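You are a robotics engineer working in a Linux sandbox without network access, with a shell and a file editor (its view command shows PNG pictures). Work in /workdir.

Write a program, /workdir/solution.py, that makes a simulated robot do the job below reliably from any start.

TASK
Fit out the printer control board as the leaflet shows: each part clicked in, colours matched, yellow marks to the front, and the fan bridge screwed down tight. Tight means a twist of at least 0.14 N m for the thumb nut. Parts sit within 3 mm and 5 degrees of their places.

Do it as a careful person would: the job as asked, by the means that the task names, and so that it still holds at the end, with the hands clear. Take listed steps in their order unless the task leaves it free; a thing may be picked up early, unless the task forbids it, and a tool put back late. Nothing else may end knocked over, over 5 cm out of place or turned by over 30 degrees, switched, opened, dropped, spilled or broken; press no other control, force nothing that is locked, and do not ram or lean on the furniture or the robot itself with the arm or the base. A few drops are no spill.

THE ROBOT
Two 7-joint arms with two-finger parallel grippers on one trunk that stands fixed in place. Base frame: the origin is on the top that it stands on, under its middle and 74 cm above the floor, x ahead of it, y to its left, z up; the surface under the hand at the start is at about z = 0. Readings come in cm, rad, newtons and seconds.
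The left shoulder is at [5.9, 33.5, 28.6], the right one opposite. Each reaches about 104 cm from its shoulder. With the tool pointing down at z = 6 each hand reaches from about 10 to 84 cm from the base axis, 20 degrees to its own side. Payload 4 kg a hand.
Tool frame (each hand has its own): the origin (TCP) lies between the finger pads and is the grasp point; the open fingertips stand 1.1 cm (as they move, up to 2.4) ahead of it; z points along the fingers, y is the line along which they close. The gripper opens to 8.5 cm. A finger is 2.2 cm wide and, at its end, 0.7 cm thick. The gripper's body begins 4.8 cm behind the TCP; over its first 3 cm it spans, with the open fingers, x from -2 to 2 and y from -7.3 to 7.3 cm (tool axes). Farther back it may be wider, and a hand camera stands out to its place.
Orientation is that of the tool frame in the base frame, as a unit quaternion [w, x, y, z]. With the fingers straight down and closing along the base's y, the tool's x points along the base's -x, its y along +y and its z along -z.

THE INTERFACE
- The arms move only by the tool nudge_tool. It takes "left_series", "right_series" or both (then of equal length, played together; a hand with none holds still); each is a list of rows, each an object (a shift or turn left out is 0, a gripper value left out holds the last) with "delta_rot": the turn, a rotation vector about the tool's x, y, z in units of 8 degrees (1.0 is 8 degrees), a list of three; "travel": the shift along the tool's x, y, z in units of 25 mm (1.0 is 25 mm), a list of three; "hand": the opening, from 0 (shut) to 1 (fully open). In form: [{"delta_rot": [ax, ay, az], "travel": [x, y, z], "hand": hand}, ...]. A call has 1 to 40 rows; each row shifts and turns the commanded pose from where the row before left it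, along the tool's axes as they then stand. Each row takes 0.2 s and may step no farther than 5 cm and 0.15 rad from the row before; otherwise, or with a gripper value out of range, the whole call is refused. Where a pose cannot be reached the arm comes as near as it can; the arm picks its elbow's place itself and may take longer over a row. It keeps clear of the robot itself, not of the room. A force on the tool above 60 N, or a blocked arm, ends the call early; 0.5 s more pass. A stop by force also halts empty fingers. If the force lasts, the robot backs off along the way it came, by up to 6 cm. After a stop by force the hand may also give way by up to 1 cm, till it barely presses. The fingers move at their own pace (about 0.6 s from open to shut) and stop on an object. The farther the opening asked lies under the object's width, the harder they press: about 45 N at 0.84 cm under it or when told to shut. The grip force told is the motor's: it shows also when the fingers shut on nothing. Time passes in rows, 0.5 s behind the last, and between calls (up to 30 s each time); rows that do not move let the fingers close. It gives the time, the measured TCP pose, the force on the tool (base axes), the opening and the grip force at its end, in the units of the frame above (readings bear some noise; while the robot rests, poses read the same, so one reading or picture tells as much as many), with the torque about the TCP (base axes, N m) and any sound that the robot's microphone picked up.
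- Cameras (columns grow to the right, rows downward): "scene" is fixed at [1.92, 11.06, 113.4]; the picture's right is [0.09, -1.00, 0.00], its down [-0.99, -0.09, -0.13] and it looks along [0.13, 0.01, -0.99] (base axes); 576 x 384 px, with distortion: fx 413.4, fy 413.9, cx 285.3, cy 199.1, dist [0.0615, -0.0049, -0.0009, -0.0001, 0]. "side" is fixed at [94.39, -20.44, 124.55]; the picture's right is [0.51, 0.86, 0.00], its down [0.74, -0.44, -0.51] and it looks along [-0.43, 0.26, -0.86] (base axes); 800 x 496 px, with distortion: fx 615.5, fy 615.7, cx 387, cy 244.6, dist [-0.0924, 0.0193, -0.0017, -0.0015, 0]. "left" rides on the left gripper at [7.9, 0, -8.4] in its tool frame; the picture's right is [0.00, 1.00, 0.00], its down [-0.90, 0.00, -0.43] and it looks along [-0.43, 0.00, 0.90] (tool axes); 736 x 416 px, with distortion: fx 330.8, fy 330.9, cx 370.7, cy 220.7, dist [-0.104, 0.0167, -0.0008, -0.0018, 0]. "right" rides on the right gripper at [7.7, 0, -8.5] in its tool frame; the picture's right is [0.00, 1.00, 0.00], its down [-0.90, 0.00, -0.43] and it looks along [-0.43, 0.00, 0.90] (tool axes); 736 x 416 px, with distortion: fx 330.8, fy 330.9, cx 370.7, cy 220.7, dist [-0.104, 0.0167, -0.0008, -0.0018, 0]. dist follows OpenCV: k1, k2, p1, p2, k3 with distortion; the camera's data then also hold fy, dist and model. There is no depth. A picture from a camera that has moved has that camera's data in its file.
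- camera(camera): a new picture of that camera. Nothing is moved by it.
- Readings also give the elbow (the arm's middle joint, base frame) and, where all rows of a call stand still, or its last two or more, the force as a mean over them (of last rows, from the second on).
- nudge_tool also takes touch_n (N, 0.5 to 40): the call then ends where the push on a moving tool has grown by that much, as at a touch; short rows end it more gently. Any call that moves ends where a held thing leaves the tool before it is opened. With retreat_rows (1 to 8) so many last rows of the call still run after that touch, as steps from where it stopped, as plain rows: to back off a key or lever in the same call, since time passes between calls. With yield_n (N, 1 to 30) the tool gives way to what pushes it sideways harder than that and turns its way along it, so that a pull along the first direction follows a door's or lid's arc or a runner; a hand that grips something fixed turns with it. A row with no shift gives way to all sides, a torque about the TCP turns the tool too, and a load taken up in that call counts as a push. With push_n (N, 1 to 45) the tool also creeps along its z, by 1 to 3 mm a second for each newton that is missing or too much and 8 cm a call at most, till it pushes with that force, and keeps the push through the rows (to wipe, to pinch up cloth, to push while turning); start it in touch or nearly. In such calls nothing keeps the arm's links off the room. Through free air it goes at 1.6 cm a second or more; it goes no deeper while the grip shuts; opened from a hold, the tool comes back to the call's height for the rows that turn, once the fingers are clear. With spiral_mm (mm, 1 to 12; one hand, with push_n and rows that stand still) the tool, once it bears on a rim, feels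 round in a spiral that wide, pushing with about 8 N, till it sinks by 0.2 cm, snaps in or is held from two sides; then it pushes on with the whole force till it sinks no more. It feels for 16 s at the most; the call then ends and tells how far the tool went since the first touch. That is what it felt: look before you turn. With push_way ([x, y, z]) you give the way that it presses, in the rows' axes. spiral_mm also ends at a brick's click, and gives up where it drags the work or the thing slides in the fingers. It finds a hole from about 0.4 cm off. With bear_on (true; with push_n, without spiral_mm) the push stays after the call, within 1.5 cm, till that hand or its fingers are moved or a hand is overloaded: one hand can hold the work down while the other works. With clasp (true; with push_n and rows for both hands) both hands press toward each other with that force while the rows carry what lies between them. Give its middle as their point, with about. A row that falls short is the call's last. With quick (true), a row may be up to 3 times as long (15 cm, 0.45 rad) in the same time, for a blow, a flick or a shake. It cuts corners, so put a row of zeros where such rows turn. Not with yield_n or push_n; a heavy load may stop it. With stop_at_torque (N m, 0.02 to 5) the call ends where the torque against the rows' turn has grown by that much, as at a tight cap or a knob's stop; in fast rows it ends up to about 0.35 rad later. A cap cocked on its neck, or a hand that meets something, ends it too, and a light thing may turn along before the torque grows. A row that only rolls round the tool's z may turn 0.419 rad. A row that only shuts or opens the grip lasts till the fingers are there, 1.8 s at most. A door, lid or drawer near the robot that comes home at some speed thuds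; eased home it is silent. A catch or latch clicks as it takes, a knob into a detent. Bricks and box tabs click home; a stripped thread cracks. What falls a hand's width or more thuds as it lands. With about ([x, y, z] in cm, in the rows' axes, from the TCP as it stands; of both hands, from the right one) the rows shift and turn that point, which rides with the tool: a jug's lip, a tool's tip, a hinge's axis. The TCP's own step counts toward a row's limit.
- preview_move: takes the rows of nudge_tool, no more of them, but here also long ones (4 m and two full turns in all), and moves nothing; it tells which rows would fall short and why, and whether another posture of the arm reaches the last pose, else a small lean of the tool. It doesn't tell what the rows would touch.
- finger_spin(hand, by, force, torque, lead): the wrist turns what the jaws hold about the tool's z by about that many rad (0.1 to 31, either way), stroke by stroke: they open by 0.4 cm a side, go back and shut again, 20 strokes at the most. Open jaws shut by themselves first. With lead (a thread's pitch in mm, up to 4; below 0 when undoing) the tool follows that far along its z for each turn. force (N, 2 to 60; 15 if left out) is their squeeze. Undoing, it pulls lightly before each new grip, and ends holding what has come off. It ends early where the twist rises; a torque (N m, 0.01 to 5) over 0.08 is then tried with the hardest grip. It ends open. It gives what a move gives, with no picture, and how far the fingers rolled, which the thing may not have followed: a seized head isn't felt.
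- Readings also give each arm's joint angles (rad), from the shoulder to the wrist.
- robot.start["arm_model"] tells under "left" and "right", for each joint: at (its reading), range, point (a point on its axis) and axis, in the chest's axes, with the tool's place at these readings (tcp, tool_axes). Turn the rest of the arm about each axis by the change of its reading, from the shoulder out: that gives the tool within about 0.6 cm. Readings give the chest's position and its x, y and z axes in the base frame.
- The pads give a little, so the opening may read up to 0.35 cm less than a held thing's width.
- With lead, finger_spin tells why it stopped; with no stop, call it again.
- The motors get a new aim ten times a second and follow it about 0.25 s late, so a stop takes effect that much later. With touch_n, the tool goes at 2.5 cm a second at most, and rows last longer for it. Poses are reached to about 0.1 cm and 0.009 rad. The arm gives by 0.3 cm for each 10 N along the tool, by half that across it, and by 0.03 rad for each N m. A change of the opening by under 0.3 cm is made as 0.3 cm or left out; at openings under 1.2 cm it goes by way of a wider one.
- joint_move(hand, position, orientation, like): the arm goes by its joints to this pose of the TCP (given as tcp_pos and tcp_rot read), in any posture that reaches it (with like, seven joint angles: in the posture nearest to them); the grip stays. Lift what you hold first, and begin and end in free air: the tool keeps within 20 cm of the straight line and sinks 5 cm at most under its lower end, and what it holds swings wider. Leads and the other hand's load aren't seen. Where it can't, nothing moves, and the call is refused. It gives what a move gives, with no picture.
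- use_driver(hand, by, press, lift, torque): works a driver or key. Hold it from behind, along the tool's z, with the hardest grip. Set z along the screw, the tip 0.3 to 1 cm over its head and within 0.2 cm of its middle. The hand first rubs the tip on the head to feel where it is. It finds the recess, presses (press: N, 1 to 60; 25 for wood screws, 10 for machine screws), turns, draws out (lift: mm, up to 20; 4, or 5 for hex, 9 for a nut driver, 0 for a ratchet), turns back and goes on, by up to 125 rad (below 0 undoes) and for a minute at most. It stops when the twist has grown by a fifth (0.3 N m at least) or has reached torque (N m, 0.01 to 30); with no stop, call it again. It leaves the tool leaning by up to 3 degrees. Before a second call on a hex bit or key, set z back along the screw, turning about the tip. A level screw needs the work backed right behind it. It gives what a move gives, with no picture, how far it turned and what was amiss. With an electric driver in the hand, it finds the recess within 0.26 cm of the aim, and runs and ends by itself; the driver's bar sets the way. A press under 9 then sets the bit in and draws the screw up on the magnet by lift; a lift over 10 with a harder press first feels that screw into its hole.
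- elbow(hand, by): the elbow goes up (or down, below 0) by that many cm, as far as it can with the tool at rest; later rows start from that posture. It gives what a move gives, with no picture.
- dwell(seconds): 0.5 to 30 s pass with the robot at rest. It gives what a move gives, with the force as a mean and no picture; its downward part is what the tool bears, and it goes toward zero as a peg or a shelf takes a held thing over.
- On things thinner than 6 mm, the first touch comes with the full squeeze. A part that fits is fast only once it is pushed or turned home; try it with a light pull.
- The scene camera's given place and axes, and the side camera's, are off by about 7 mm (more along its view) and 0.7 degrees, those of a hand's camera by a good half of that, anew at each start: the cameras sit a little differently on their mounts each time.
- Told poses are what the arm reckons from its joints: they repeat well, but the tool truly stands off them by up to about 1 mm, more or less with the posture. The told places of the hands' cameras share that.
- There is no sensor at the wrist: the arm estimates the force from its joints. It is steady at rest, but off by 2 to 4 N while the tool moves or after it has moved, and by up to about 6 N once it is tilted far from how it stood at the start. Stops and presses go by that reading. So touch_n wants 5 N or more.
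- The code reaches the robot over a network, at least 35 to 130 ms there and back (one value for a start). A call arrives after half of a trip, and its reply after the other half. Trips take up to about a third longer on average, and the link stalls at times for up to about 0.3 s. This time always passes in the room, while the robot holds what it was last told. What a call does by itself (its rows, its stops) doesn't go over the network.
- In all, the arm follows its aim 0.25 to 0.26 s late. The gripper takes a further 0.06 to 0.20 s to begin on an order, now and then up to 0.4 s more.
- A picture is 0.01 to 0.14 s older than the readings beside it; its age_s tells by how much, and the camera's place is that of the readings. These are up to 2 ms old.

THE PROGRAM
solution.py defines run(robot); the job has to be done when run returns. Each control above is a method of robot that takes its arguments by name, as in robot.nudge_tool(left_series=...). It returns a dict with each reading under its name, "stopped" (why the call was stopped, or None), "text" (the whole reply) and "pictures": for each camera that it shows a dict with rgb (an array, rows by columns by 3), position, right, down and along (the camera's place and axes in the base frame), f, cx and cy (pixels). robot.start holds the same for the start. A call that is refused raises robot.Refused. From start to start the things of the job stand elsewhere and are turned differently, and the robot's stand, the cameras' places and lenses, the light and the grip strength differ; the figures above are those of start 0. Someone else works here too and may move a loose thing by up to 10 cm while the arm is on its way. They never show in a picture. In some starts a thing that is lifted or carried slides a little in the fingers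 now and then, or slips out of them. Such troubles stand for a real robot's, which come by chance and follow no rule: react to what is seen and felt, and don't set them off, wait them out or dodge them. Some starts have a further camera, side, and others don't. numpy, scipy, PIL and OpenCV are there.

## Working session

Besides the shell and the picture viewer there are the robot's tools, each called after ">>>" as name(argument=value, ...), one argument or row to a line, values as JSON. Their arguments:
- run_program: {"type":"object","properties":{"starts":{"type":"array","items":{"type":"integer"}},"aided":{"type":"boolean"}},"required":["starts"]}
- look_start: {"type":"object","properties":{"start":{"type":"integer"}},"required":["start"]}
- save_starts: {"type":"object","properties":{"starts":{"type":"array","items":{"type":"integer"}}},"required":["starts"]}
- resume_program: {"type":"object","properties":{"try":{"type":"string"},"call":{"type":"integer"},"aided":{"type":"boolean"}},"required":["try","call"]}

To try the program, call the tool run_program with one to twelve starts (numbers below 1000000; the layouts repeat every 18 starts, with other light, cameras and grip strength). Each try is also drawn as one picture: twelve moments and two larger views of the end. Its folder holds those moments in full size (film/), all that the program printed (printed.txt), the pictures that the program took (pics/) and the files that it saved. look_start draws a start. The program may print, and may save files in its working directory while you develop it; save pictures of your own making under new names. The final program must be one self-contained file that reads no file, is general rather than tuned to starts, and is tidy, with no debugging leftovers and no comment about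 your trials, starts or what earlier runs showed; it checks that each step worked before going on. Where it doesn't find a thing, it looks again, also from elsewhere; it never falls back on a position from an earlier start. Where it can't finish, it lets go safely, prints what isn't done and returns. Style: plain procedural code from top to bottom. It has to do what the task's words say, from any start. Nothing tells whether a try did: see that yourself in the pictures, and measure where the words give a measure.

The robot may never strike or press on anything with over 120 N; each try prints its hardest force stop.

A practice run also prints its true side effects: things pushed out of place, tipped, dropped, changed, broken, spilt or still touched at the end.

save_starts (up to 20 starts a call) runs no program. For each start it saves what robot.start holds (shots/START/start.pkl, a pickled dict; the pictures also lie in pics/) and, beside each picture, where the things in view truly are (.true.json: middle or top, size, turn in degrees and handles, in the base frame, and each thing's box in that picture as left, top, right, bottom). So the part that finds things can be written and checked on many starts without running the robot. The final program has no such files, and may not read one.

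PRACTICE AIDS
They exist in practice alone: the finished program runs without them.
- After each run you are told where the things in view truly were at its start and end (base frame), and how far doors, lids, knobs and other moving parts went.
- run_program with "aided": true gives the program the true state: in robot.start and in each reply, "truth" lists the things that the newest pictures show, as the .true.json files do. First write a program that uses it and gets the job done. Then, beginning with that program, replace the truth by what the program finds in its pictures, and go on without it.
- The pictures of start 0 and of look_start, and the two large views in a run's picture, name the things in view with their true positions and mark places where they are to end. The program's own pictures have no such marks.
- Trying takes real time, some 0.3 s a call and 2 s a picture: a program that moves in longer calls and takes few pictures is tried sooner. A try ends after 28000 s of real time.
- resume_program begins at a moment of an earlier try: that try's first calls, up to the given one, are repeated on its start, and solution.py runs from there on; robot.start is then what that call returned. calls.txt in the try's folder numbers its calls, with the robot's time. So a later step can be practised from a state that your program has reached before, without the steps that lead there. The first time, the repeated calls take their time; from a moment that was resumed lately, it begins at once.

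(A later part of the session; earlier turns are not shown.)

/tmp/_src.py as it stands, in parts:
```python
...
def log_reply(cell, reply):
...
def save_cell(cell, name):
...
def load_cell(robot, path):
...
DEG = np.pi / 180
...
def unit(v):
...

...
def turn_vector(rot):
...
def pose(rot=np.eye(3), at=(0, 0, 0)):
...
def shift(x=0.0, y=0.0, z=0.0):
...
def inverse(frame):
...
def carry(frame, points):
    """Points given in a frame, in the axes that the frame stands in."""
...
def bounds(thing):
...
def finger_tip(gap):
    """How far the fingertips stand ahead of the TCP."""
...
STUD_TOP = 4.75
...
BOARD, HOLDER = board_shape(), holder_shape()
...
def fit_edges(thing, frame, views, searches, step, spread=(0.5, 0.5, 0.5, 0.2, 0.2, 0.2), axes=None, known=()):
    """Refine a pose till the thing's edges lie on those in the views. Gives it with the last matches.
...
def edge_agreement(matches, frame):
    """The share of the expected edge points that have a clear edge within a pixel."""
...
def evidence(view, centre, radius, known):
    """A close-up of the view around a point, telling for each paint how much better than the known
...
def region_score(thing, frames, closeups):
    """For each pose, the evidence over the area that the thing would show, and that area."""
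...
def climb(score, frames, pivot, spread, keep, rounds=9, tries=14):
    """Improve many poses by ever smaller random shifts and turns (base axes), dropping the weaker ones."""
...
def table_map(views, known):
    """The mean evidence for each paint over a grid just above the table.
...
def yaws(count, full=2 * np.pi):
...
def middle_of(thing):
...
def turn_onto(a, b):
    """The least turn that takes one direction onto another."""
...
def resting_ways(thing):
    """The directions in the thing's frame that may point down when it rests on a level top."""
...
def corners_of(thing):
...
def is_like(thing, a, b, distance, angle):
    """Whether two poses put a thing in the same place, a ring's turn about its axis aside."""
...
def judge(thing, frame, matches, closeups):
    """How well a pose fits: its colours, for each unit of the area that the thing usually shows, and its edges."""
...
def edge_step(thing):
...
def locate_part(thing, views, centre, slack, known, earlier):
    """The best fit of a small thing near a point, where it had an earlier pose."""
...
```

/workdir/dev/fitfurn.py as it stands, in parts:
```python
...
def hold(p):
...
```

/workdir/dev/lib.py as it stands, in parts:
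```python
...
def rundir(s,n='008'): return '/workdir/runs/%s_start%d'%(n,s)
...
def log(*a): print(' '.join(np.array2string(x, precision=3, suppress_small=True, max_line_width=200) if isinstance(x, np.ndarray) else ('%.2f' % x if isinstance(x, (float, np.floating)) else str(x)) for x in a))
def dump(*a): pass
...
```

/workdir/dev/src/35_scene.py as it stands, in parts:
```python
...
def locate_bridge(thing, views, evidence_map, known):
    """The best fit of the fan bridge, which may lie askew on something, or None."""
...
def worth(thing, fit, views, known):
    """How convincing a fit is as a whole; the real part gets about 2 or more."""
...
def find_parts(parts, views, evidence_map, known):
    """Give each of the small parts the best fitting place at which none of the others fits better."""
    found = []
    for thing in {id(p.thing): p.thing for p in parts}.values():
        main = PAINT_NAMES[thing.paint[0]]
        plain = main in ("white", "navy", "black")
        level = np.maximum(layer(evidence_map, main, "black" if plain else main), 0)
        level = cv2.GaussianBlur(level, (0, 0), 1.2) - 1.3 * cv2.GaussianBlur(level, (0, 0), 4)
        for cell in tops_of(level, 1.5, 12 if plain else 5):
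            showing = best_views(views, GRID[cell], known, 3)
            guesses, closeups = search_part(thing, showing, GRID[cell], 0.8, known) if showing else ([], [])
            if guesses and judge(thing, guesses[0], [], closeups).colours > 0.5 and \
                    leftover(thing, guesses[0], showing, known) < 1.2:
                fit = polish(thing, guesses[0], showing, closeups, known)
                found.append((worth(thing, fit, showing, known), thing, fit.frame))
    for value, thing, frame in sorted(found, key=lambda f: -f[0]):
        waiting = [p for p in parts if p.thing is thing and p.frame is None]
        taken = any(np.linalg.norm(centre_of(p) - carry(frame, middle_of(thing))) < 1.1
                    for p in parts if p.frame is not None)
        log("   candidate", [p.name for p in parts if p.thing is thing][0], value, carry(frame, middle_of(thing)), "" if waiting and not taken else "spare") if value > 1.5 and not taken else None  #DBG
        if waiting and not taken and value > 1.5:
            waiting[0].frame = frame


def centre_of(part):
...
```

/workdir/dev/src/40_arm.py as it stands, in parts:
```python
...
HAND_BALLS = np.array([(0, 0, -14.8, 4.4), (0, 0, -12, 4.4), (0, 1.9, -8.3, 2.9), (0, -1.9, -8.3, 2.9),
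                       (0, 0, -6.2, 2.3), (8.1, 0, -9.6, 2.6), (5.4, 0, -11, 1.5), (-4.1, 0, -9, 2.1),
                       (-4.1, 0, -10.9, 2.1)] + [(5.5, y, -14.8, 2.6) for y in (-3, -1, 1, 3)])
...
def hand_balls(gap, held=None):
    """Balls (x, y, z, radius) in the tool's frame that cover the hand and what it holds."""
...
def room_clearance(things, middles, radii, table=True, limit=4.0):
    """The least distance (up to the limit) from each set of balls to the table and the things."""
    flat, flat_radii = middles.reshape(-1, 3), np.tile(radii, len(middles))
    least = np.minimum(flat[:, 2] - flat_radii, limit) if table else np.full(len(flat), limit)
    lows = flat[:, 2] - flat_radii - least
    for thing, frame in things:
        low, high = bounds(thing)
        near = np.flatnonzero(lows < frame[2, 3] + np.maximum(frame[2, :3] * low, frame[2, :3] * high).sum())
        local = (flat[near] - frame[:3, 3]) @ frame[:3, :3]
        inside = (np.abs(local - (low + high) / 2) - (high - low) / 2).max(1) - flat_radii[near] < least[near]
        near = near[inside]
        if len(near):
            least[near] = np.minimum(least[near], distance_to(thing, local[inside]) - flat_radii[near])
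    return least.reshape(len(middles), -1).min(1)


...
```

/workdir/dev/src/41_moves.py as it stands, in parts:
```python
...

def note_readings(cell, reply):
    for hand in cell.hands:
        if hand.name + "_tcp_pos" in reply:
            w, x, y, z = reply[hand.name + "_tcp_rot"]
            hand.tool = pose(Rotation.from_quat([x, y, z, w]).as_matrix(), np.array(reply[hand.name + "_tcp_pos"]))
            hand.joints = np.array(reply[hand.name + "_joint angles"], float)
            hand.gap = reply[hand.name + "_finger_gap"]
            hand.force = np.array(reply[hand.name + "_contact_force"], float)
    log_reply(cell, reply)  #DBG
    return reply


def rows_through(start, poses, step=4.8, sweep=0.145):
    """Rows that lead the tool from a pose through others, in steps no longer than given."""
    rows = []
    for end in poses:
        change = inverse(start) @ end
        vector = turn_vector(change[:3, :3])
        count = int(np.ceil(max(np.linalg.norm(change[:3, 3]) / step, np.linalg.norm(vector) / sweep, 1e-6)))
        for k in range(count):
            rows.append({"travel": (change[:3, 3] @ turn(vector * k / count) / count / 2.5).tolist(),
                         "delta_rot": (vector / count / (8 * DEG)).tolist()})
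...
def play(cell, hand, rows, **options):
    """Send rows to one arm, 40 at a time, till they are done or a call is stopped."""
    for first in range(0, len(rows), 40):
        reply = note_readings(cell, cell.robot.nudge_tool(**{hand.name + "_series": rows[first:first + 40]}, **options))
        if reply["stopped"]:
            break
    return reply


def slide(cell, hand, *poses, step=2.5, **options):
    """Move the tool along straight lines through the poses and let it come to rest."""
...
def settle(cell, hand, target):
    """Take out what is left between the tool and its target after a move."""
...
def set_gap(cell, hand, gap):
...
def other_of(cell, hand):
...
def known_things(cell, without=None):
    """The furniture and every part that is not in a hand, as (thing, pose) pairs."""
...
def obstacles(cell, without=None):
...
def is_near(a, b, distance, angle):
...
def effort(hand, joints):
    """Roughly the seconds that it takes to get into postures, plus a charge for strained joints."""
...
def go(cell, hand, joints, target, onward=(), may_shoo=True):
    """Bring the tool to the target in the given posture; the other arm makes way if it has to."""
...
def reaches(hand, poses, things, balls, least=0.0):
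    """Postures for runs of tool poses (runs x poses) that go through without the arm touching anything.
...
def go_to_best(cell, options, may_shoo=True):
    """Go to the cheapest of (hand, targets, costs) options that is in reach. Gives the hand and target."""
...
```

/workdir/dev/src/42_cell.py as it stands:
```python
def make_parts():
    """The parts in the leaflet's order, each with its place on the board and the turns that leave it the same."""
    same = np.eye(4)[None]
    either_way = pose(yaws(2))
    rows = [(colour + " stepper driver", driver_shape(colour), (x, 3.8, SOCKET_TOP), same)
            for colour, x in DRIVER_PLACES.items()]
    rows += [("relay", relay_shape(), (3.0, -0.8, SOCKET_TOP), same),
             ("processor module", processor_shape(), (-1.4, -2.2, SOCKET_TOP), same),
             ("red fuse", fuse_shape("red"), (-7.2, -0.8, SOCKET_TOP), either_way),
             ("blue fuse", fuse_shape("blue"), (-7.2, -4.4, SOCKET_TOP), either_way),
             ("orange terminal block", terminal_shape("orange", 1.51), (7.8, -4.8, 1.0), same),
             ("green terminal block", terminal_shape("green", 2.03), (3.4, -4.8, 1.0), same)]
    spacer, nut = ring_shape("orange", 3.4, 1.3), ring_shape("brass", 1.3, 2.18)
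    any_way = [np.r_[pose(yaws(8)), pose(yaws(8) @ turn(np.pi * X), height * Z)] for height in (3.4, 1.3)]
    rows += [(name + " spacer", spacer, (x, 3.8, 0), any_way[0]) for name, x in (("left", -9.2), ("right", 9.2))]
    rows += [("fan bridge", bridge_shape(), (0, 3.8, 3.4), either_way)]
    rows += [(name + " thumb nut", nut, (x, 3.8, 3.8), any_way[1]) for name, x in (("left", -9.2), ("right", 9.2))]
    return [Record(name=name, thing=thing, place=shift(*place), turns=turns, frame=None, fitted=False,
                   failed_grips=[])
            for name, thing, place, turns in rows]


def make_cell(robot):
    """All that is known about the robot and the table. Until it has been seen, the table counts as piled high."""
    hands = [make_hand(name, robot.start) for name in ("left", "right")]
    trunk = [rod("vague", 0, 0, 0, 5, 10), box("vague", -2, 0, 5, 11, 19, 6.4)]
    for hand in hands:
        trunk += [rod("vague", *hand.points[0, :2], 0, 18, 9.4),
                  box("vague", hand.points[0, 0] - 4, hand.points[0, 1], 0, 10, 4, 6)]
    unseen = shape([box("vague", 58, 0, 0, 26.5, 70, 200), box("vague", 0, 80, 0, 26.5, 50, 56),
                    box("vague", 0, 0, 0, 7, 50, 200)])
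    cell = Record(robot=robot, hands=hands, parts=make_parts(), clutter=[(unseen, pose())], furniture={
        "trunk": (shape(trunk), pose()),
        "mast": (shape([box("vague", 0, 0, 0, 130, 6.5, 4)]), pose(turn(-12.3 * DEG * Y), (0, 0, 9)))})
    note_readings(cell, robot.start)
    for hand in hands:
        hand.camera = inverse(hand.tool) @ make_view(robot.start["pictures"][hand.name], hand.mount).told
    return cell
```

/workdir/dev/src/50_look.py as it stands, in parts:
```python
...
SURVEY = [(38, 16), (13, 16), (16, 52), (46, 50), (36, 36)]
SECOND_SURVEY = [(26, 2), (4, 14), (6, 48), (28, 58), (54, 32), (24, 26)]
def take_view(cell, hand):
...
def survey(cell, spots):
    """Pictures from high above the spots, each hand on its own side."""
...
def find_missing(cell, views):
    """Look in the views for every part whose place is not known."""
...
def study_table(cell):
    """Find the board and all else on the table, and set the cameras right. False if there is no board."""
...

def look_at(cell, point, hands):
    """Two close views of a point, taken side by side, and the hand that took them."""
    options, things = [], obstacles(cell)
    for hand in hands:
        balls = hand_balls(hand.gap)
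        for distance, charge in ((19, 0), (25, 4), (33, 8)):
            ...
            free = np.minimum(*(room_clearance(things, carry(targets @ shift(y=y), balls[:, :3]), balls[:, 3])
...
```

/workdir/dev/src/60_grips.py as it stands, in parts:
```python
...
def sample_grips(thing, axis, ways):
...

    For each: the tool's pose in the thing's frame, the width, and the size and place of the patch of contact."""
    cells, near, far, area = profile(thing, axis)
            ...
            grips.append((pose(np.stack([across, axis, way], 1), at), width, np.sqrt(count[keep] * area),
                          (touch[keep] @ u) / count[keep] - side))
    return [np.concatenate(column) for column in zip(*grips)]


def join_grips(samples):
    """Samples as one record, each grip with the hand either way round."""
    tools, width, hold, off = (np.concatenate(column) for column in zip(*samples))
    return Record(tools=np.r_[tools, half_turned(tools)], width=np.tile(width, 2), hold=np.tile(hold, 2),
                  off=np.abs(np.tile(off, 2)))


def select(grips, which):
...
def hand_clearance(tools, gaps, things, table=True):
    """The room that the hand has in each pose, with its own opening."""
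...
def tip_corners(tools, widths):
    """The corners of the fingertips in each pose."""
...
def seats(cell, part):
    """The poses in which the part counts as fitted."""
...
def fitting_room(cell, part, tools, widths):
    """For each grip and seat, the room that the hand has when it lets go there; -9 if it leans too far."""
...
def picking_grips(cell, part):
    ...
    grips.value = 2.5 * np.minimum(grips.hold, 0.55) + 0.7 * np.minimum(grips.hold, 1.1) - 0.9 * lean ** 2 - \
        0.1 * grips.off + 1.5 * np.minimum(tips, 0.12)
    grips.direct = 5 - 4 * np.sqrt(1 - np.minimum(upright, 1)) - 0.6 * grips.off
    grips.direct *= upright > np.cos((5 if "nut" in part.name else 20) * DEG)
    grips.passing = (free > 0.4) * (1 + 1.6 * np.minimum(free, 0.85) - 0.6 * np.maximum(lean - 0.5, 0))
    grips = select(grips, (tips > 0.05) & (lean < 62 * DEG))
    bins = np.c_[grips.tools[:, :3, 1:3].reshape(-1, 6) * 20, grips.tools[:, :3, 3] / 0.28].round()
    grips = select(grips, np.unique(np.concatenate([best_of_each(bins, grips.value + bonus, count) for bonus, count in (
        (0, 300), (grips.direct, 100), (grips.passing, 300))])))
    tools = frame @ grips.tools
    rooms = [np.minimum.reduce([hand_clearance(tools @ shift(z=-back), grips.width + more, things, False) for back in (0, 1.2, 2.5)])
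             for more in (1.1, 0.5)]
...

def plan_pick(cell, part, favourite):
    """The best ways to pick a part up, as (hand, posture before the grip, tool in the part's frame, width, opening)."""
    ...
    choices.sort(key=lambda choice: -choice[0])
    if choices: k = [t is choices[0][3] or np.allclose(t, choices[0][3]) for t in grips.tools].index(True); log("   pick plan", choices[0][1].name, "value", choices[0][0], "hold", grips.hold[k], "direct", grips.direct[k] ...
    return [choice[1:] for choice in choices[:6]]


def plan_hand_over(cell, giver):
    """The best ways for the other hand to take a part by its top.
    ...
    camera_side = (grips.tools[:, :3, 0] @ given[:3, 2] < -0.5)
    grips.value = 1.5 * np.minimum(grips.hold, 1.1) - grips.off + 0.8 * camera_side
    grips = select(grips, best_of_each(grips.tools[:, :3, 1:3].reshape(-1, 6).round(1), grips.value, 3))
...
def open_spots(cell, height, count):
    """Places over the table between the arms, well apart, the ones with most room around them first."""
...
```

View /tmp/a.png

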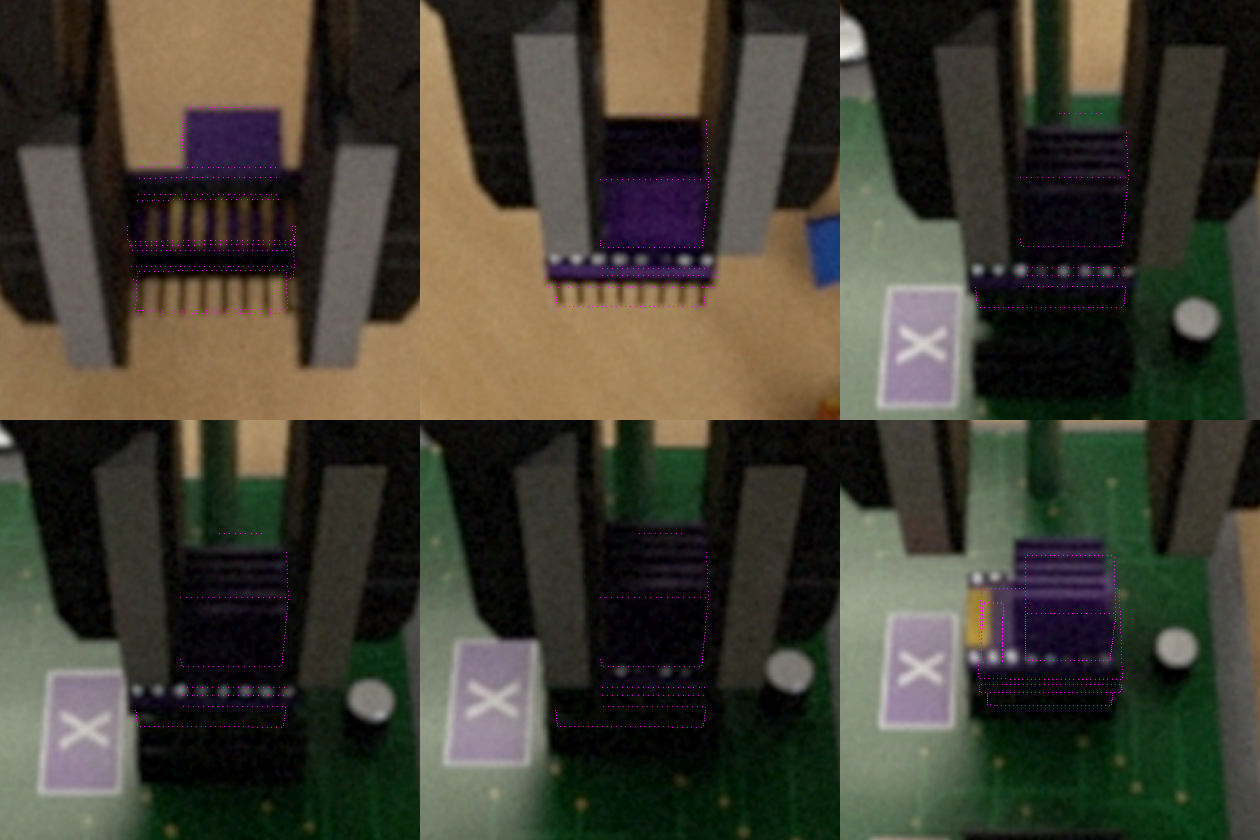

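```bash
cd /workdir/dev; python3 - <<'E'
import re
def sub(f,a,b,n=1):
    s=open(f).read(); assert s.count(a)>=1,(f,a); open(f,'w').write(s.replace(a,b) if n==0 else s.replace(a,b,n))
g='src/60_grips.py'
sub(g,'''    For each: the tool's pose in the thing's frame, the width, and the size and place of the patch of contact."""''',
'''    For each: the tool's pose in the thing's frame, the width, the size of the patch of contact, how far it is
    off the pads' middle, and how far the fingertips reach past its beginning."""''')
sub(g,'''(touch[keep] @ u) / count[keep] - side))''','''(touch[keep] @ u) / count[keep] - side, depths[keep] - np.where(touch[keep], v, 99).min(1)))''')
sub(g,'''    tools, width, hold, off = (np''','''    tools, width, hold, off, bite = (np''')
sub(g,'''off=np.abs(np.tile(off, 2)))''','''off=np.abs(np.tile(off, 2)), bite=np.tile(bite, 2))''')
sub(g,'''        0.1 * grips.off + 1.5 * np.minimum(tips, 0.12)
''','''        0.1 * grips.off + 1.5 * np.minimum(tips, 0.12) + 3 * np.minimum(grips.bite - 0.35, 0)
''')
sub(g,'''    grips = select(grips, (tips > 0.05) & (lean < 62 * DEG))
''','''    grips = select(grips, (tips > 0.05) & (lean < 62 * DEG))
    if not thing.round.all():
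        fits = grips.direct > 0
        corners = tip_corners(part.place @ grips.tools[fits], grips.width[fits])
        grips.direct[fits] *= room_clearance([(BOARD, pose())], corners, np.zeros(8), False) > 0.14
''')
sub(g,'''    grips.value = 1.5 * np.minimum(grips.hold, 1.1) - grips.off + 0.8 * camera_side''','''    grips.value = 1.5 * np.minimum(grips.hold, 1.1) + 3 * np.minimum(grips.bite, 0.35) - grips.off + 0.8 * camera_side''')
sub(g,'''"hold", grips.hold[k],''','''"hold", grips.hold[k], "bite", grips.bite[k],''')
sub('src/40_arm.py','''    return least.reshape(len(middles), -1).min(1)''','''    return least.reshape(len(middles), len(radii)).min(1)''')
m='src/41_moves.py'
sub(m,'''def note_readings(cell, reply):
''','''class Slipped(Exception):
    """A held part has left the fingers."""


def note_readings(cell, reply):
''')
sub(m,'''    log_reply(cell, reply)  #DBG
    return reply
''','''    log_reply(cell, reply)  #DBG
    cell.clicks += any(sound in str(reply.get("heard")) for sound in ("snap", "click"))
    for hand in cell.hands:
        if hand.held is not None and hand.gap < 0.12:
            forget(hand.held, hand.tool[:3, 3] * [1, 1, 0])
            hand.held = None
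            raise Slipped
    return reply


def forget(part, last_place):
    part.frame, part.last_place, part.failed_grips = None, last_place, []
''')
sub(m,'''        if reply["stopped"]:
            break
    return reply
''','''        if reply["stopped"]:
            if hand.held is not None:
                note_readings(cell, cell.robot.dwell(seconds=0.6))
            break
    return reply
''')
c='src/42_cell.py'
sub(c,'''fitted=False,
                   failed_grips=[])''','''fitted=False,
                   last_place=None, ruled_out=[], failed_grips=[], misses=0)''')
sub(c,'''cell = Record(robot=robot, hands=hands, parts=make_parts(), clutter=''','''cell = Record(robot=robot, hands=hands, parts=make_parts(), clicks=0, clutter=''')
s='src/35_scene.py'
sub(s,'''                found.append((worth(thing, fit, showing, known), thing, fit.frame))''','''                doubts = sum(np.linalg.norm(carry(fit.frame, middle_of(thing)) - place) < 1.5
                             for part in parts if part.thing is thing for place in part.ruled_out)
                found.append((worth(thing, fit, showing, known) * 0.6 ** doubts, thing, fit.frame))''')
l='src/50_look.py'
sub(l,'''def look_at(cell, point, hands):''','''def look_at(cell, point, distances):''')
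sub(l,'''    for hand in hands:
        balls = hand_balls(hand.gap)
        for distance, charge in ((19, 0), (25, 4), (33, 8)):''','''    for hand in cell.hands:
        balls = hand_balls(hand.gap)
        for distance, charge in zip(distances, (0, 4, 8)):''')
open(l,'a').write('''

def search_for(cell, part):
    """Look for a part that is not where it was: around that place first, then all over the table."""
    log("   search", part.name, part.last_place)  #DBG
    views = []
    if part.last_place is not None:
        views += look_at(cell, part.last_place, (28, 35, 42))[1]
    for spots in ([], SURVEY, SECOND_SURVEY):
        views += survey(cell, spots)
        if views:
            find_missing(cell, views)
        if part.frame is not None:
            return
''')
E
cat > src/70_handle.py <<'E'


# ---------------------------------------------------------------- handling parts

def squared_up(thing, frame):
    """A ring's pose with its x level and its z not downward; other poses as they are."""
    if not thing.round.all():
        return frame
    axis = frame[:3, 2] * np.sign(frame[2, 2] + 1e-9)
    level = unit(np.cross(Z, axis)) if axis[2] < 0.999 else unit(np.cross(Y, axis))
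    rot = np.stack([level, np.cross(axis, level), axis], 1)
    return pose(rot, carry(frame, middle_of(thing)) - rot @ middle_of(thing))


def look_for(cell, part):
    """Find a part anew from close by, or forget its place if it is not there. Gives the hand that looked."""
    centre = centre_of(part)
    hand, views = look_at(cell, centre, (19, 25, 33))
    known, fit = known_things(cell, part), None
    if views and part.name == "fan bridge":
        fit = locate_bridge(part.thing, views, table_map(views, known), known)
    elif views:
        fit = locate_part(part.thing, views, centre, 0.7, known, part.frame)
    if fit: log("   looked", hand.name, len(views), carry(fit.frame, middle_of(part.thing)), "tilt", np.arccos(fit.frame[2, 2].clip(-1, 1)) / DEG, "colours", fit.colours, "edges", fit.edges); dump("fit", dict(what="looked", name=part.name, frame=fit.frame, n=len(views)))  #DBG
    if fit and fit.colours > 0.8 and fit.edges > 0.2:
        part.frame = squared_up(part.thing, fit.frame)
    else:
        part.ruled_out.append(centre)
        forget(part, centre)
    return hand


def closeups_of(thing, frame, views, known, more):
    radius = np.linalg.norm(np.subtract(*bounds(thing))) / 2 + more
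    return [evidence(view, carry(frame, middle_of(thing)), radius, known) for view in views]


def refit(thing, frame, views, closeups, known, spread, axes):
    """A fit close to a known pose."""
    return judge(thing, *fit_edges(thing, frame, views, (6, 4, 2, 2), edge_step(thing), spread, axes, known), closeups)


def moved_like(thing, frame, fit):
    """The shift that takes a thing's middle from a pose to that of a fit."""
    return pose(at=carry(fit.frame, middle_of(thing)) - carry(frame, middle_of(thing)))


def grip(cell, hand, width):
    """Shut the fingers; whether they stop on something of about that width."""
    set_gap(cell, hand, 0)
    log("   grip", hand.name, hand.gap, "for", width)  #DBG
    return max(width - 0.4, 0.15) < hand.gap < width + 0.3


def let_go(cell, hand, more):
    hand.held = None
    set_gap(cell, hand, hand.gap + more)


def close_in(cell, hand, target):
    """Bring the open fingers round a part from just behind; whether they get there without meeting anything."""
    slide(cell, hand, target @ shift(z=-2.4), target @ shift(z=-1.6), step=1.2)
    if slide(cell, hand, target, step=0.3, touch_n=9)["stopped"]:
        log("   touched", (inverse(target) @ hand.tool)[:3, 3], hand.force)  #DBG
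        slide(cell, hand, hand.tool @ shift(z=-0.1))
        return is_near(hand.tool, target, 0.3, 0.05)
    settle(cell, hand, target)
    return True


def pick_up(cell, part):
    """Look at a part, grip it and lift it."""
    looker = look_for(cell, part)
    if part.frame is None:
        return
    for hand, posture, tool, width, opening in plan_pick(cell, part, looker):
        target = part.frame @ tool
        set_gap(cell, hand, opening)
        if go(cell, hand, posture, target @ shift(z=-3), onward=[target]):
            break
    else:
        log("   NO PICK")  #DBG
        return
    views, known = [take_view(cell, hand)], known_things(cell, part)
    fit = refit(part.thing, part.frame, views, closeups_of(part.thing, part.frame, views, known, 0.8), known,
                [0.3, 0.3, 0.005, 0.003, 0.003, 0.05], np.eye(3))
    log("   before grip", (fit.frame - part.frame)[:3, 3], fit.colours, fit.edges); dump("fit", dict(what="before", name=part.name, frame=fit.frame, n=1))  #DBG
    target = moved_like(part.thing, part.frame, fit) @ target
    part.failed_grips.append(tool)
    if fit.colours < 0.7:
        return
    if close_in(cell, hand, target) and grip(cell, hand, width):
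        hand.held, part.in_hand = part, inverse(hand.tool) @ target @ inverse(tool)
        part.in_hand[1, 3], part.misses = inverse(tool)[1, 3], 0
        slide(cell, hand, shift(z=1.2) @ hand.tool, shift(z=4) @ hand.tool, step=0.7)
        see_in_hand(cell, hand)
    else:
        set_gap(cell, hand, max(opening, hand.gap + 0.5))
        slide(cell, hand, target @ shift(z=-3))


def locate_held(cell, hand, views, slack):
    """The best fit of a held part, which may have slid between the pads or be the other way round."""
    part, known = hand.held, known_things(cell)
    thing, middle, axes = part.thing, middle_of(part.thing), hand.tool[:3, :3]
    closeups = closeups_of(thing, hand.tool @ part.in_hand, views, known, 1.5)
    slid = climb(lambda frames: region_score(thing, hand.tool @ frames, closeups)[0],
                 np.tile(part.in_hand, (4, 1, 1)), middle, [0.35, 0, 0.35, 0, 0.3, 0], 1)[0][0]
    guesses = [(part.in_hand, 0.04, 0.25), (slid, 0.2, 0.0)]
    if len(part.turns) == 1:
        guesses += [(part.in_hand @ pose(rot), 0.04, 0.0) for rot in yaws(4)[1:]]
    fits = []
    for guess, depth, bonus in guesses:
        spread = [0.3, 0.02 + slack, depth + slack, 0.01 + 0.1 * slack, 0.1, 0.01 + 0.1 * slack]
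        fits.append(refit(thing, hand.tool @ guess, views, closeups, known, spread, axes))
        fits[-1].value += bonus
    fit = max(fits, key=lambda f: f.value)
    change = inverse(hand.tool) @ fit.frame @ inverse(part.in_hand)  #DBG
    log("   offered" if slack else "   in hand", carry(inverse(hand.tool) @ fit.frame, middle) - carry(part.in_hand, middle), turn_vector(change[:3, :3]) / DEG, "colours", fit.colours, "edges", fit.edges, np.array([f.value for f in fits])); dump("fit", dict(what="held", name=part.name, frame=fit.frame, n=len(views)))  #DBG
    return fit


def see_in_hand(cell, hand):
    """Take a view and find in it how the held part sits between the fingers."""
    fit = locate_held(cell, hand, [take_view(cell, hand)], 0.0)
    if fit.colours > 0.3 and fit.edges > 0.3:
        hand.held.in_hand = inverse(hand.tool) @ fit.frame


def hand_over(cell, giver):
    """Pass a part to the other hand, which takes it by its top. False if there is no way to do so."""
    part, taker = giver.held, other_of(cell, giver)
    for frame, tool, width, giving, taking in plan_hand_over(cell, giver):
        if go(cell, giver, giving, frame @ inverse(part.in_hand)):
            set_gap(cell, taker, width + 2.5)
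            if go(cell, taker, taking, frame @ tool @ shift(y=5, z=-5), onward=[frame @ tool], may_shoo=False):
                break
    else:
        return False
    views, frame = [take_view(cell, taker)], giver.tool @ part.in_hand
    slide(cell, taker, frame @ tool @ shift(z=-2.8))
    fit = locate_held(cell, giver, views + [take_view(cell, taker)], 0.25)
    if not is_like(part.thing, fit.frame, frame, 0.45, 0.12):
        part.in_hand, part.misses = inverse(giver.tool) @ fit.frame, part.misses + 1
        slide(cell, taker, taker.tool @ shift(z=-4))
        return True
    target = moved_like(part.thing, frame, fit) @ frame @ tool
    set_gap(cell, taker, width + 1.2)
    if close_in(cell, taker, target) and grip(cell, taker, width):
        let_go(cell, giver, max(np.ptp(corners_of(part.thing) @ part.in_hand[1, :3]) - giver.gap, 0) + 1.2)
        taker.held, part.in_hand = part, inverse(taker.tool) @ target @ inverse(tool)
        part.in_hand[1, 3] = inverse(tool)[1, 3]
        slide(cell, giver, giver.tool @ shift(z=-5), step=1.0)
        see_in_hand(cell, taker)
    else:
        part.misses += 1
        set_gap(cell, taker, max(width, taker.gap) + 1.2)
        slide(cell, taker, target @ shift(z=-6))
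    return True


def set_down(cell, hand):
    """Put the held part on a free spot of the table, as nearly upright as the grip allows."""
    part, things = hand.held, obstacles(cell)
    tool, balls, options = inverse(part.in_hand), hand_balls(hand.gap + 0.9), []
    spots = open_spots(cell, 0.0, 5)
    for way in resting_ways(part.thing):
        rots = yaws(8) @ turn_onto(way, -Z)
        if tool[:3, 2] @ way > np.cos(58 * DEG):
            frames = pose(rots, spots[:, None] + (corners_of(part.thing) @ way).max() * Z).reshape(-1, 4, 4)
            sunk = max(0.0, 0.1 - hand_clearance(frames[:1] @ tool, np.array([hand.gap]), [])[0])
            targets = shift(z=sunk) @ frames @ tool
            free = room_clearance(things, carry(targets, balls[:, :3]), balls[:, 3], False) > 1
            upright = abs(way[2]) if part.thing.round.all() else -way[2]
            options.append((hand, shift(z=3) @ targets[free], 4 * (1 - upright) + 30 * sunk))
    if go_to_best(cell, [option for option in options if len(option[1])])[0]:
        slide(cell, hand, shift(z=-3.1) @ hand.tool, step=0.3, touch_n=7)
    else:
        slide(cell, hand, shift(z=-hand.tool[2, 3]) @ hand.tool, step=0.4, touch_n=7)
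    part.frame, part.failed_grips = hand.tool @ part.in_hand, []
    log("   set down", centre_of(part))  #DBG
    let_go(cell, hand, 1.2)
    slide(cell, hand, hand.tool @ shift(z=-4), step=1.0)
E
cat > src/80_fit.py <<'E'


# ---------------------------------------------------------------- fitting parts

def on_studs(part):
    return any(word in part.name for word in ("spacer", "bridge", "nut"))


def entry_height(part):
    """How far above its seat a part is when it first meets its socket or stud."""
    return STUD_TOP - part.place[2, 3] if on_studs(part) else -bounds(part.thing)[0][2]


def seat_room(cell, hand):
    return fitting_room(cell, hand.held, inverse(hand.held.in_hand)[None], np.array([hand.gap]))[0]


def carry_to_seat(cell, hand, height):
    """Bring the held part above its place. Gives the seat's pose on the board, or None."""
    tool, room = inverse(hand.held.in_hand), seat_room(cell, hand)
    goals = seats(cell, hand.held)[room > 0]
    runs = np.stack([shift(z=height) @ goals @ tool, goals @ tool], 1)
    index, joints = reaches(hand, runs, obstacles(cell), HAND_BALLS, 0.5)
    log("   seat room", room.max(), len(index))  #DBG
    for k in np.argsort(effort(hand, joints) - 4 * room[room > 0][index])[:5]:
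        if go(cell, hand, joints[k], runs[index[k], 0], onward=[runs[index[k], 1]]):
            return inverse(cell.board) @ goals[index[k]]
    return None


def see_board(cell, hand):
    """The board's pose as a new view from the hand has it, which takes out the arm's own small error there."""
    view = take_view(cell, hand)
    known = [(p.thing, p.frame) for p in cell.parts if p.fitted]
    known += [(hand.held.thing, view.tool @ hand.held.in_hand)] if hand.held else []
    frame, matches = fit_edges(BOARD, cell.board, [view], (5, 3, 2), 0.3, (0.3, 0.3, 0.01, 1e-4, 1e-4, 0.01), known=known)
    log("   board seen", (inverse(cell.board) @ frame)[:3, 3], turn_vector((inverse(cell.board) @ frame)[:3, :3]) / DEG, edge_agreement(matches, frame))  #DBG
    return frame if edge_agreement(matches, frame) > 0.3 else cell.board


def push_down(cell, hand, force, rows, **options):
    reply = play(cell, hand, rows, push_n=force, push_way=(-hand.tool[2, :3]).tolist(), **options)
    log("   push", reply["text"].split("left_tcp_pos")[0][:400].replace("\n", " | "))  #DBG
    return reply


def press_home(cell, hand, part, seat):
    """Press on a part that stands in its socket with the shut fingertips, till it clicks."""
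    clicks, top = cell.clicks, bounds(part.thing)[1][2]
    level = turn_onto(hand.tool[:3, 2], -Z) @ hand.tool[:3, :3]
    target = pose(level, carry(seat, (top + finger_tip(0)) * Z))
    slide(cell, hand, shift(z=entry_height(part) + 1.0) @ target)
    set_gap(cell, hand, 0)
    slide(cell, hand, shift(z=-0.2) @ target, step=0.3, touch_n=8)
    push_down(cell, hand, 40, [{}] * 12)
    log("   pressed", (hand.tool - target)[:3, 3], hand.force, cell.clicks - clicks)  #DBG
    slide(cell, hand, shift(z=4) @ target)
    return cell.clicks > clicks


def screw_down(cell, hand, part, seat):
    """Turn a nut that stands on its stud till it is tight."""
    for k in range(7):
        reply = note_readings(cell, cell.robot.finger_spin(hand=hand.name, by=12.0, force=20, torque=0.22, lead=0.8))
        log("   spin", reply["text"].split("left_tcp_pos")[0][:500].replace("\n", " | "), hand.tool[:3, 3] - seat[:3, 3], hand.force, reply[hand.name + "_wrist_torque"])  #DBG
        take_view(cell, hand)
        log("   truth", [t for t in getattr(cell, "truth", []) if "nut" in str(t)])  #DBG
        if reply["stopped"]:
            return True
    return False


def put_in(cell, hand):
    """Set the held part into its place and make it fast. If it doesn't go in, lift it off and look at it again."""
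    part, entry = hand.held, entry_height(hand.held)
    part.misses += 1
    place = carry_to_seat(cell, hand, entry + 1.2)
    if place is None:
        part.misses += 9
        return
    seat = see_board(cell, hand) @ place
    goal, clicks = seat @ inverse(part.in_hand), cell.clicks
    slide(cell, hand, shift(z=entry + 0.8) @ goal, shift(z=entry + 0.25) @ goal, step=0.3, touch_n=8)
    settle(cell, hand, shift(z=entry + 0.25) @ goal)
    push_down(cell, hand, 10 if on_studs(part) else 18, [{}] * 5, spiral_mm=3 if on_studs(part) else 2)
    height = hand.tool[2, 3] - goal[2, 3]
    log("   sunk to", (inverse(cell.board)[:3, :3] @ (hand.tool - goal)[:3, 3]), "of", entry, hand.force, "clicks", cell.clicks - clicks)  #DBG
    seat = pose(at=(hand.tool - goal)[:3, 3] * [1, 1, 0]) @ seat
    if "nut" in part.name:
        hand.held = None
        part.fitted = screw_down(cell, hand, part, seat)
        slide(cell, hand, shift(z=4) @ hand.tool)
        part.frame = cell.board @ place
        part.fitted = True  #DBG
    elif cell.clicks > clicks or height < (0.3 if on_studs(part) else entry - 0.18):
        let_go(cell, hand, 0.9)
        slide(cell, hand, shift(z=3) @ hand.tool, step=1.0)
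        part.fitted = on_studs(part) or cell.clicks > clicks or press_home(cell, hand, part, seat)
        part.frame = cell.board @ place
    else:
        slide(cell, hand, shift(z=entry + 1.5) @ goal, step=0.5)
        go_to_best(cell, [(hand, pose(hand.tool[:3, :3], open_spots(cell, 8.0, 4)), 0)])
        see_in_hand(cell, hand)


def fit_part(cell, part):
    """Take the next step that a part needs, whatever has become of it, till it is fitted."""
    log("====", part.name); cell.tag = part.name  #DBG
    for _ in range(20):
        hand = next((h for h in cell.hands if h.held is part), None)
        try:
            if hand is None and part.frame is None:
                search_for(cell, part)
            elif hand is None:
                pick_up(cell, part)
            elif part.misses > 3:
                set_down(cell, hand)
            elif seat_room(cell, hand).max() > 0:
                put_in(cell, hand)
            elif not hand_over(cell, hand):
                set_down(cell, hand)
        except Slipped:
            log("   SLIPPED")  #DBG
            continue
        if part.fitted:
            return True
    return False
E
cat > t_part.py <<'E'
def run(robot):
    start=int(os.getcwd().split('start')[-1])
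    cell=make_cell(robot); study_table(cell); save_cell(cell,'studied')
    parts=cell.parts[10:] if start in (54,55) else cell.parts[:10]
    for part in parts:
        if not fit_part(cell,part): log('GAVE UP'); break
        save_cell(cell,'after_%d'%cell.parts.index(part))
E
sed -i 's/range(20):\n        hand = next/XX/' src/80_fit.py; sed -i 's/    for _ in range(20):/    for _ in range(9):/' src/80_fit.py
cat build.py; python3 build.py t_part.py; python3 - <<'E'
import sys; sys.path.insert(0,'/workdir/dev')
from lib import *
cell=load_cell(None,rundir(54,'010')+'/studied.pkl')
for p,q in zip(cell.parts,make_parts()):
    p.failed_grips=[]; p.turns=q.turns; p.frame=squared_up(p.thing,p.frame)
for p in cell.parts:
    t=time.time(); print(p.name,end=''); plan_pick(cell,p,None); print('      %.1f s'%(time.time()-t))
E
```

```text
import glob,sys,re
def source(debug=True,upto='99'):
    out=[]
    for f in sorted(glob.glob('/workdir/dev/src/*.py')):
        n=f.split('/')[-1]
        if n[:2]>upto: continue
        if 'dbg' in n and not debug: continue
        for l in open(f):
            if '#DBG' in l and not debug: continue
            out.append(l)
    return ''.join(out)
WRAP='''
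_run = run
def run(robot):
    try: _run(robot)
    except Exception:
        import traceback; log(traceback.format_exc()); print('CRASH', traceback.format_exc().splitlines()[-1][:150])
    log('cpu', time.process_time())
'''
if __name__=='__main__':
    a=sys.argv[1:]
    s=source('final' not in a)
    for x in a:
        if x.endswith('.py'): s+='\n'+open(x).read()
    if 'final' not in a: s+=WRAP
    open('/workdir/solution.py','w').write(s)
    compile(s,'solution.py','exec'); print(len(s.splitlines()),'lines')
2154 lines
purple stepper driver   pick plan right value 4.05 hold 0.55 bite 1.39 direct 0.00 pass 2.36 w 2.04 3.14 lean 13.00 jaw [-0. -1. -0.] way [-1.     0.     0.002] 56
      1.4 s
red stepper driver   pick plan right value 3.99 hold 0.55 bite 1.39 direct 0.00 pass 2.36 w 2.04 3.14 lean 13.00 jaw [0. 1. 0.] way [-1.     0.     0.002] 45
      0.6 s
blue stepper driver   pick plan left value 3.83 hold 0.54 bite 1.45 direct 0.00 pass 2.25 w 2.04 3.14 lean 0.00 jaw [0. 1. 0.] way [-0.974  0.     0.227] 32
      0.3 s
white stepper driver   pick plan left value 3.98 hold 0.55 bite 1.39 direct 0.00 pass 2.36 w 2.04 3.14 lean 13.00 jaw [0. 1. 0.] way [-1.     0.     0.002] 55
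      0.3 s
relay   pick plan right value 4.15 hold 0.72 bite 1.39 direct 0.00 pass 2.36 w 1.99 3.09 lean 0.00 jaw [0. 1. 0.] way [ 1.  0. -0.] 45
      0.5 s
processor module   pick plan left value 6.91 hold 0.59 bite 0.61 direct 5.00 pass 0.00 w 4.45 5.55 lean 0.00 jaw [ 0. -1.  0.] way [ 0.  0. -1.] 51
      0.7 s
red fuse   pick plan right value 2.56 hold 0.32 bite 0.31 direct 0.00 pass 1.79 w 1.85 2.95 lean 0.00 jaw [-1. -0. -0.] way [ 0.     0.998 -0.058] 111
      0.3 s
blue fuse   pick plan right value 2.31 hold 0.28 bite 0.25 direct 0.00 pass 1.79 w 1.85 2.95 lean 0.00 jaw [-1. -0.  0.] way [ 0.    -0.998 -0.058] 86
      0.2 s
orange terminal block   pick plan right value 4.16 hold 0.61 bite 0.78 direct 0.00 pass 2.36 w 1.33 2.43 lean 0.00 jaw [-1.  0.  0.] way [ 0. -1.  0.] 104
      0.8 s
green terminal block   pick plan left value 4.11 hold 0.59 bite 0.84 direct 0.00 pass 2.36 w 1.85 2.95 lean 0.00 jaw [1. 0. 0.] way [-0. -1. -0.] 94
      0.7 s
left spacer   pick plan left value 7.16 hold 1.10 bite 2.11 direct 5.00 pass 2.36 w 1.30 2.40 lean 0.53 jaw [-0.707 -0.707  0.   ] way [ 0.  0. -1.] 72
      5.7 s
right spacer   pick plan right value 7.09 hold 1.30 bite 2.89 direct 4.99 pass 0.00 w 1.30 2.40 lean 0.53 jaw [ 0.707 -0.707  0.   ] way [ 0.  0. -1.] 148
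      5.9 s
fan bridge   pick plan right value 7.12 hold 0.97 bite 0.44 direct 5.00 pass 0.00 w 4.40 5.50 lean 1.53 jaw [ 0. -1.  0.] way [ 0.  0. -1.] 80
      0.7 s
left thumb nut   pick plan left value 7.03 hold 0.94 bite 1.15 direct 5.00 pass 0.00 w 2.18 3.28 lean 0.23 jaw [-0.707 -0.707  0.   ] way [ 0.  0. -1.] 114
      1.8 s
right thumb nut   pick plan right value 2.98 hold 0.51 bite 0.61 direct 0.00 pass 1.69 w 2.18 3.28 lean 13.00 jaw [-1. -0.  0.] way [ 0.    -0.813 -0.583] 135
      1.1 s
```

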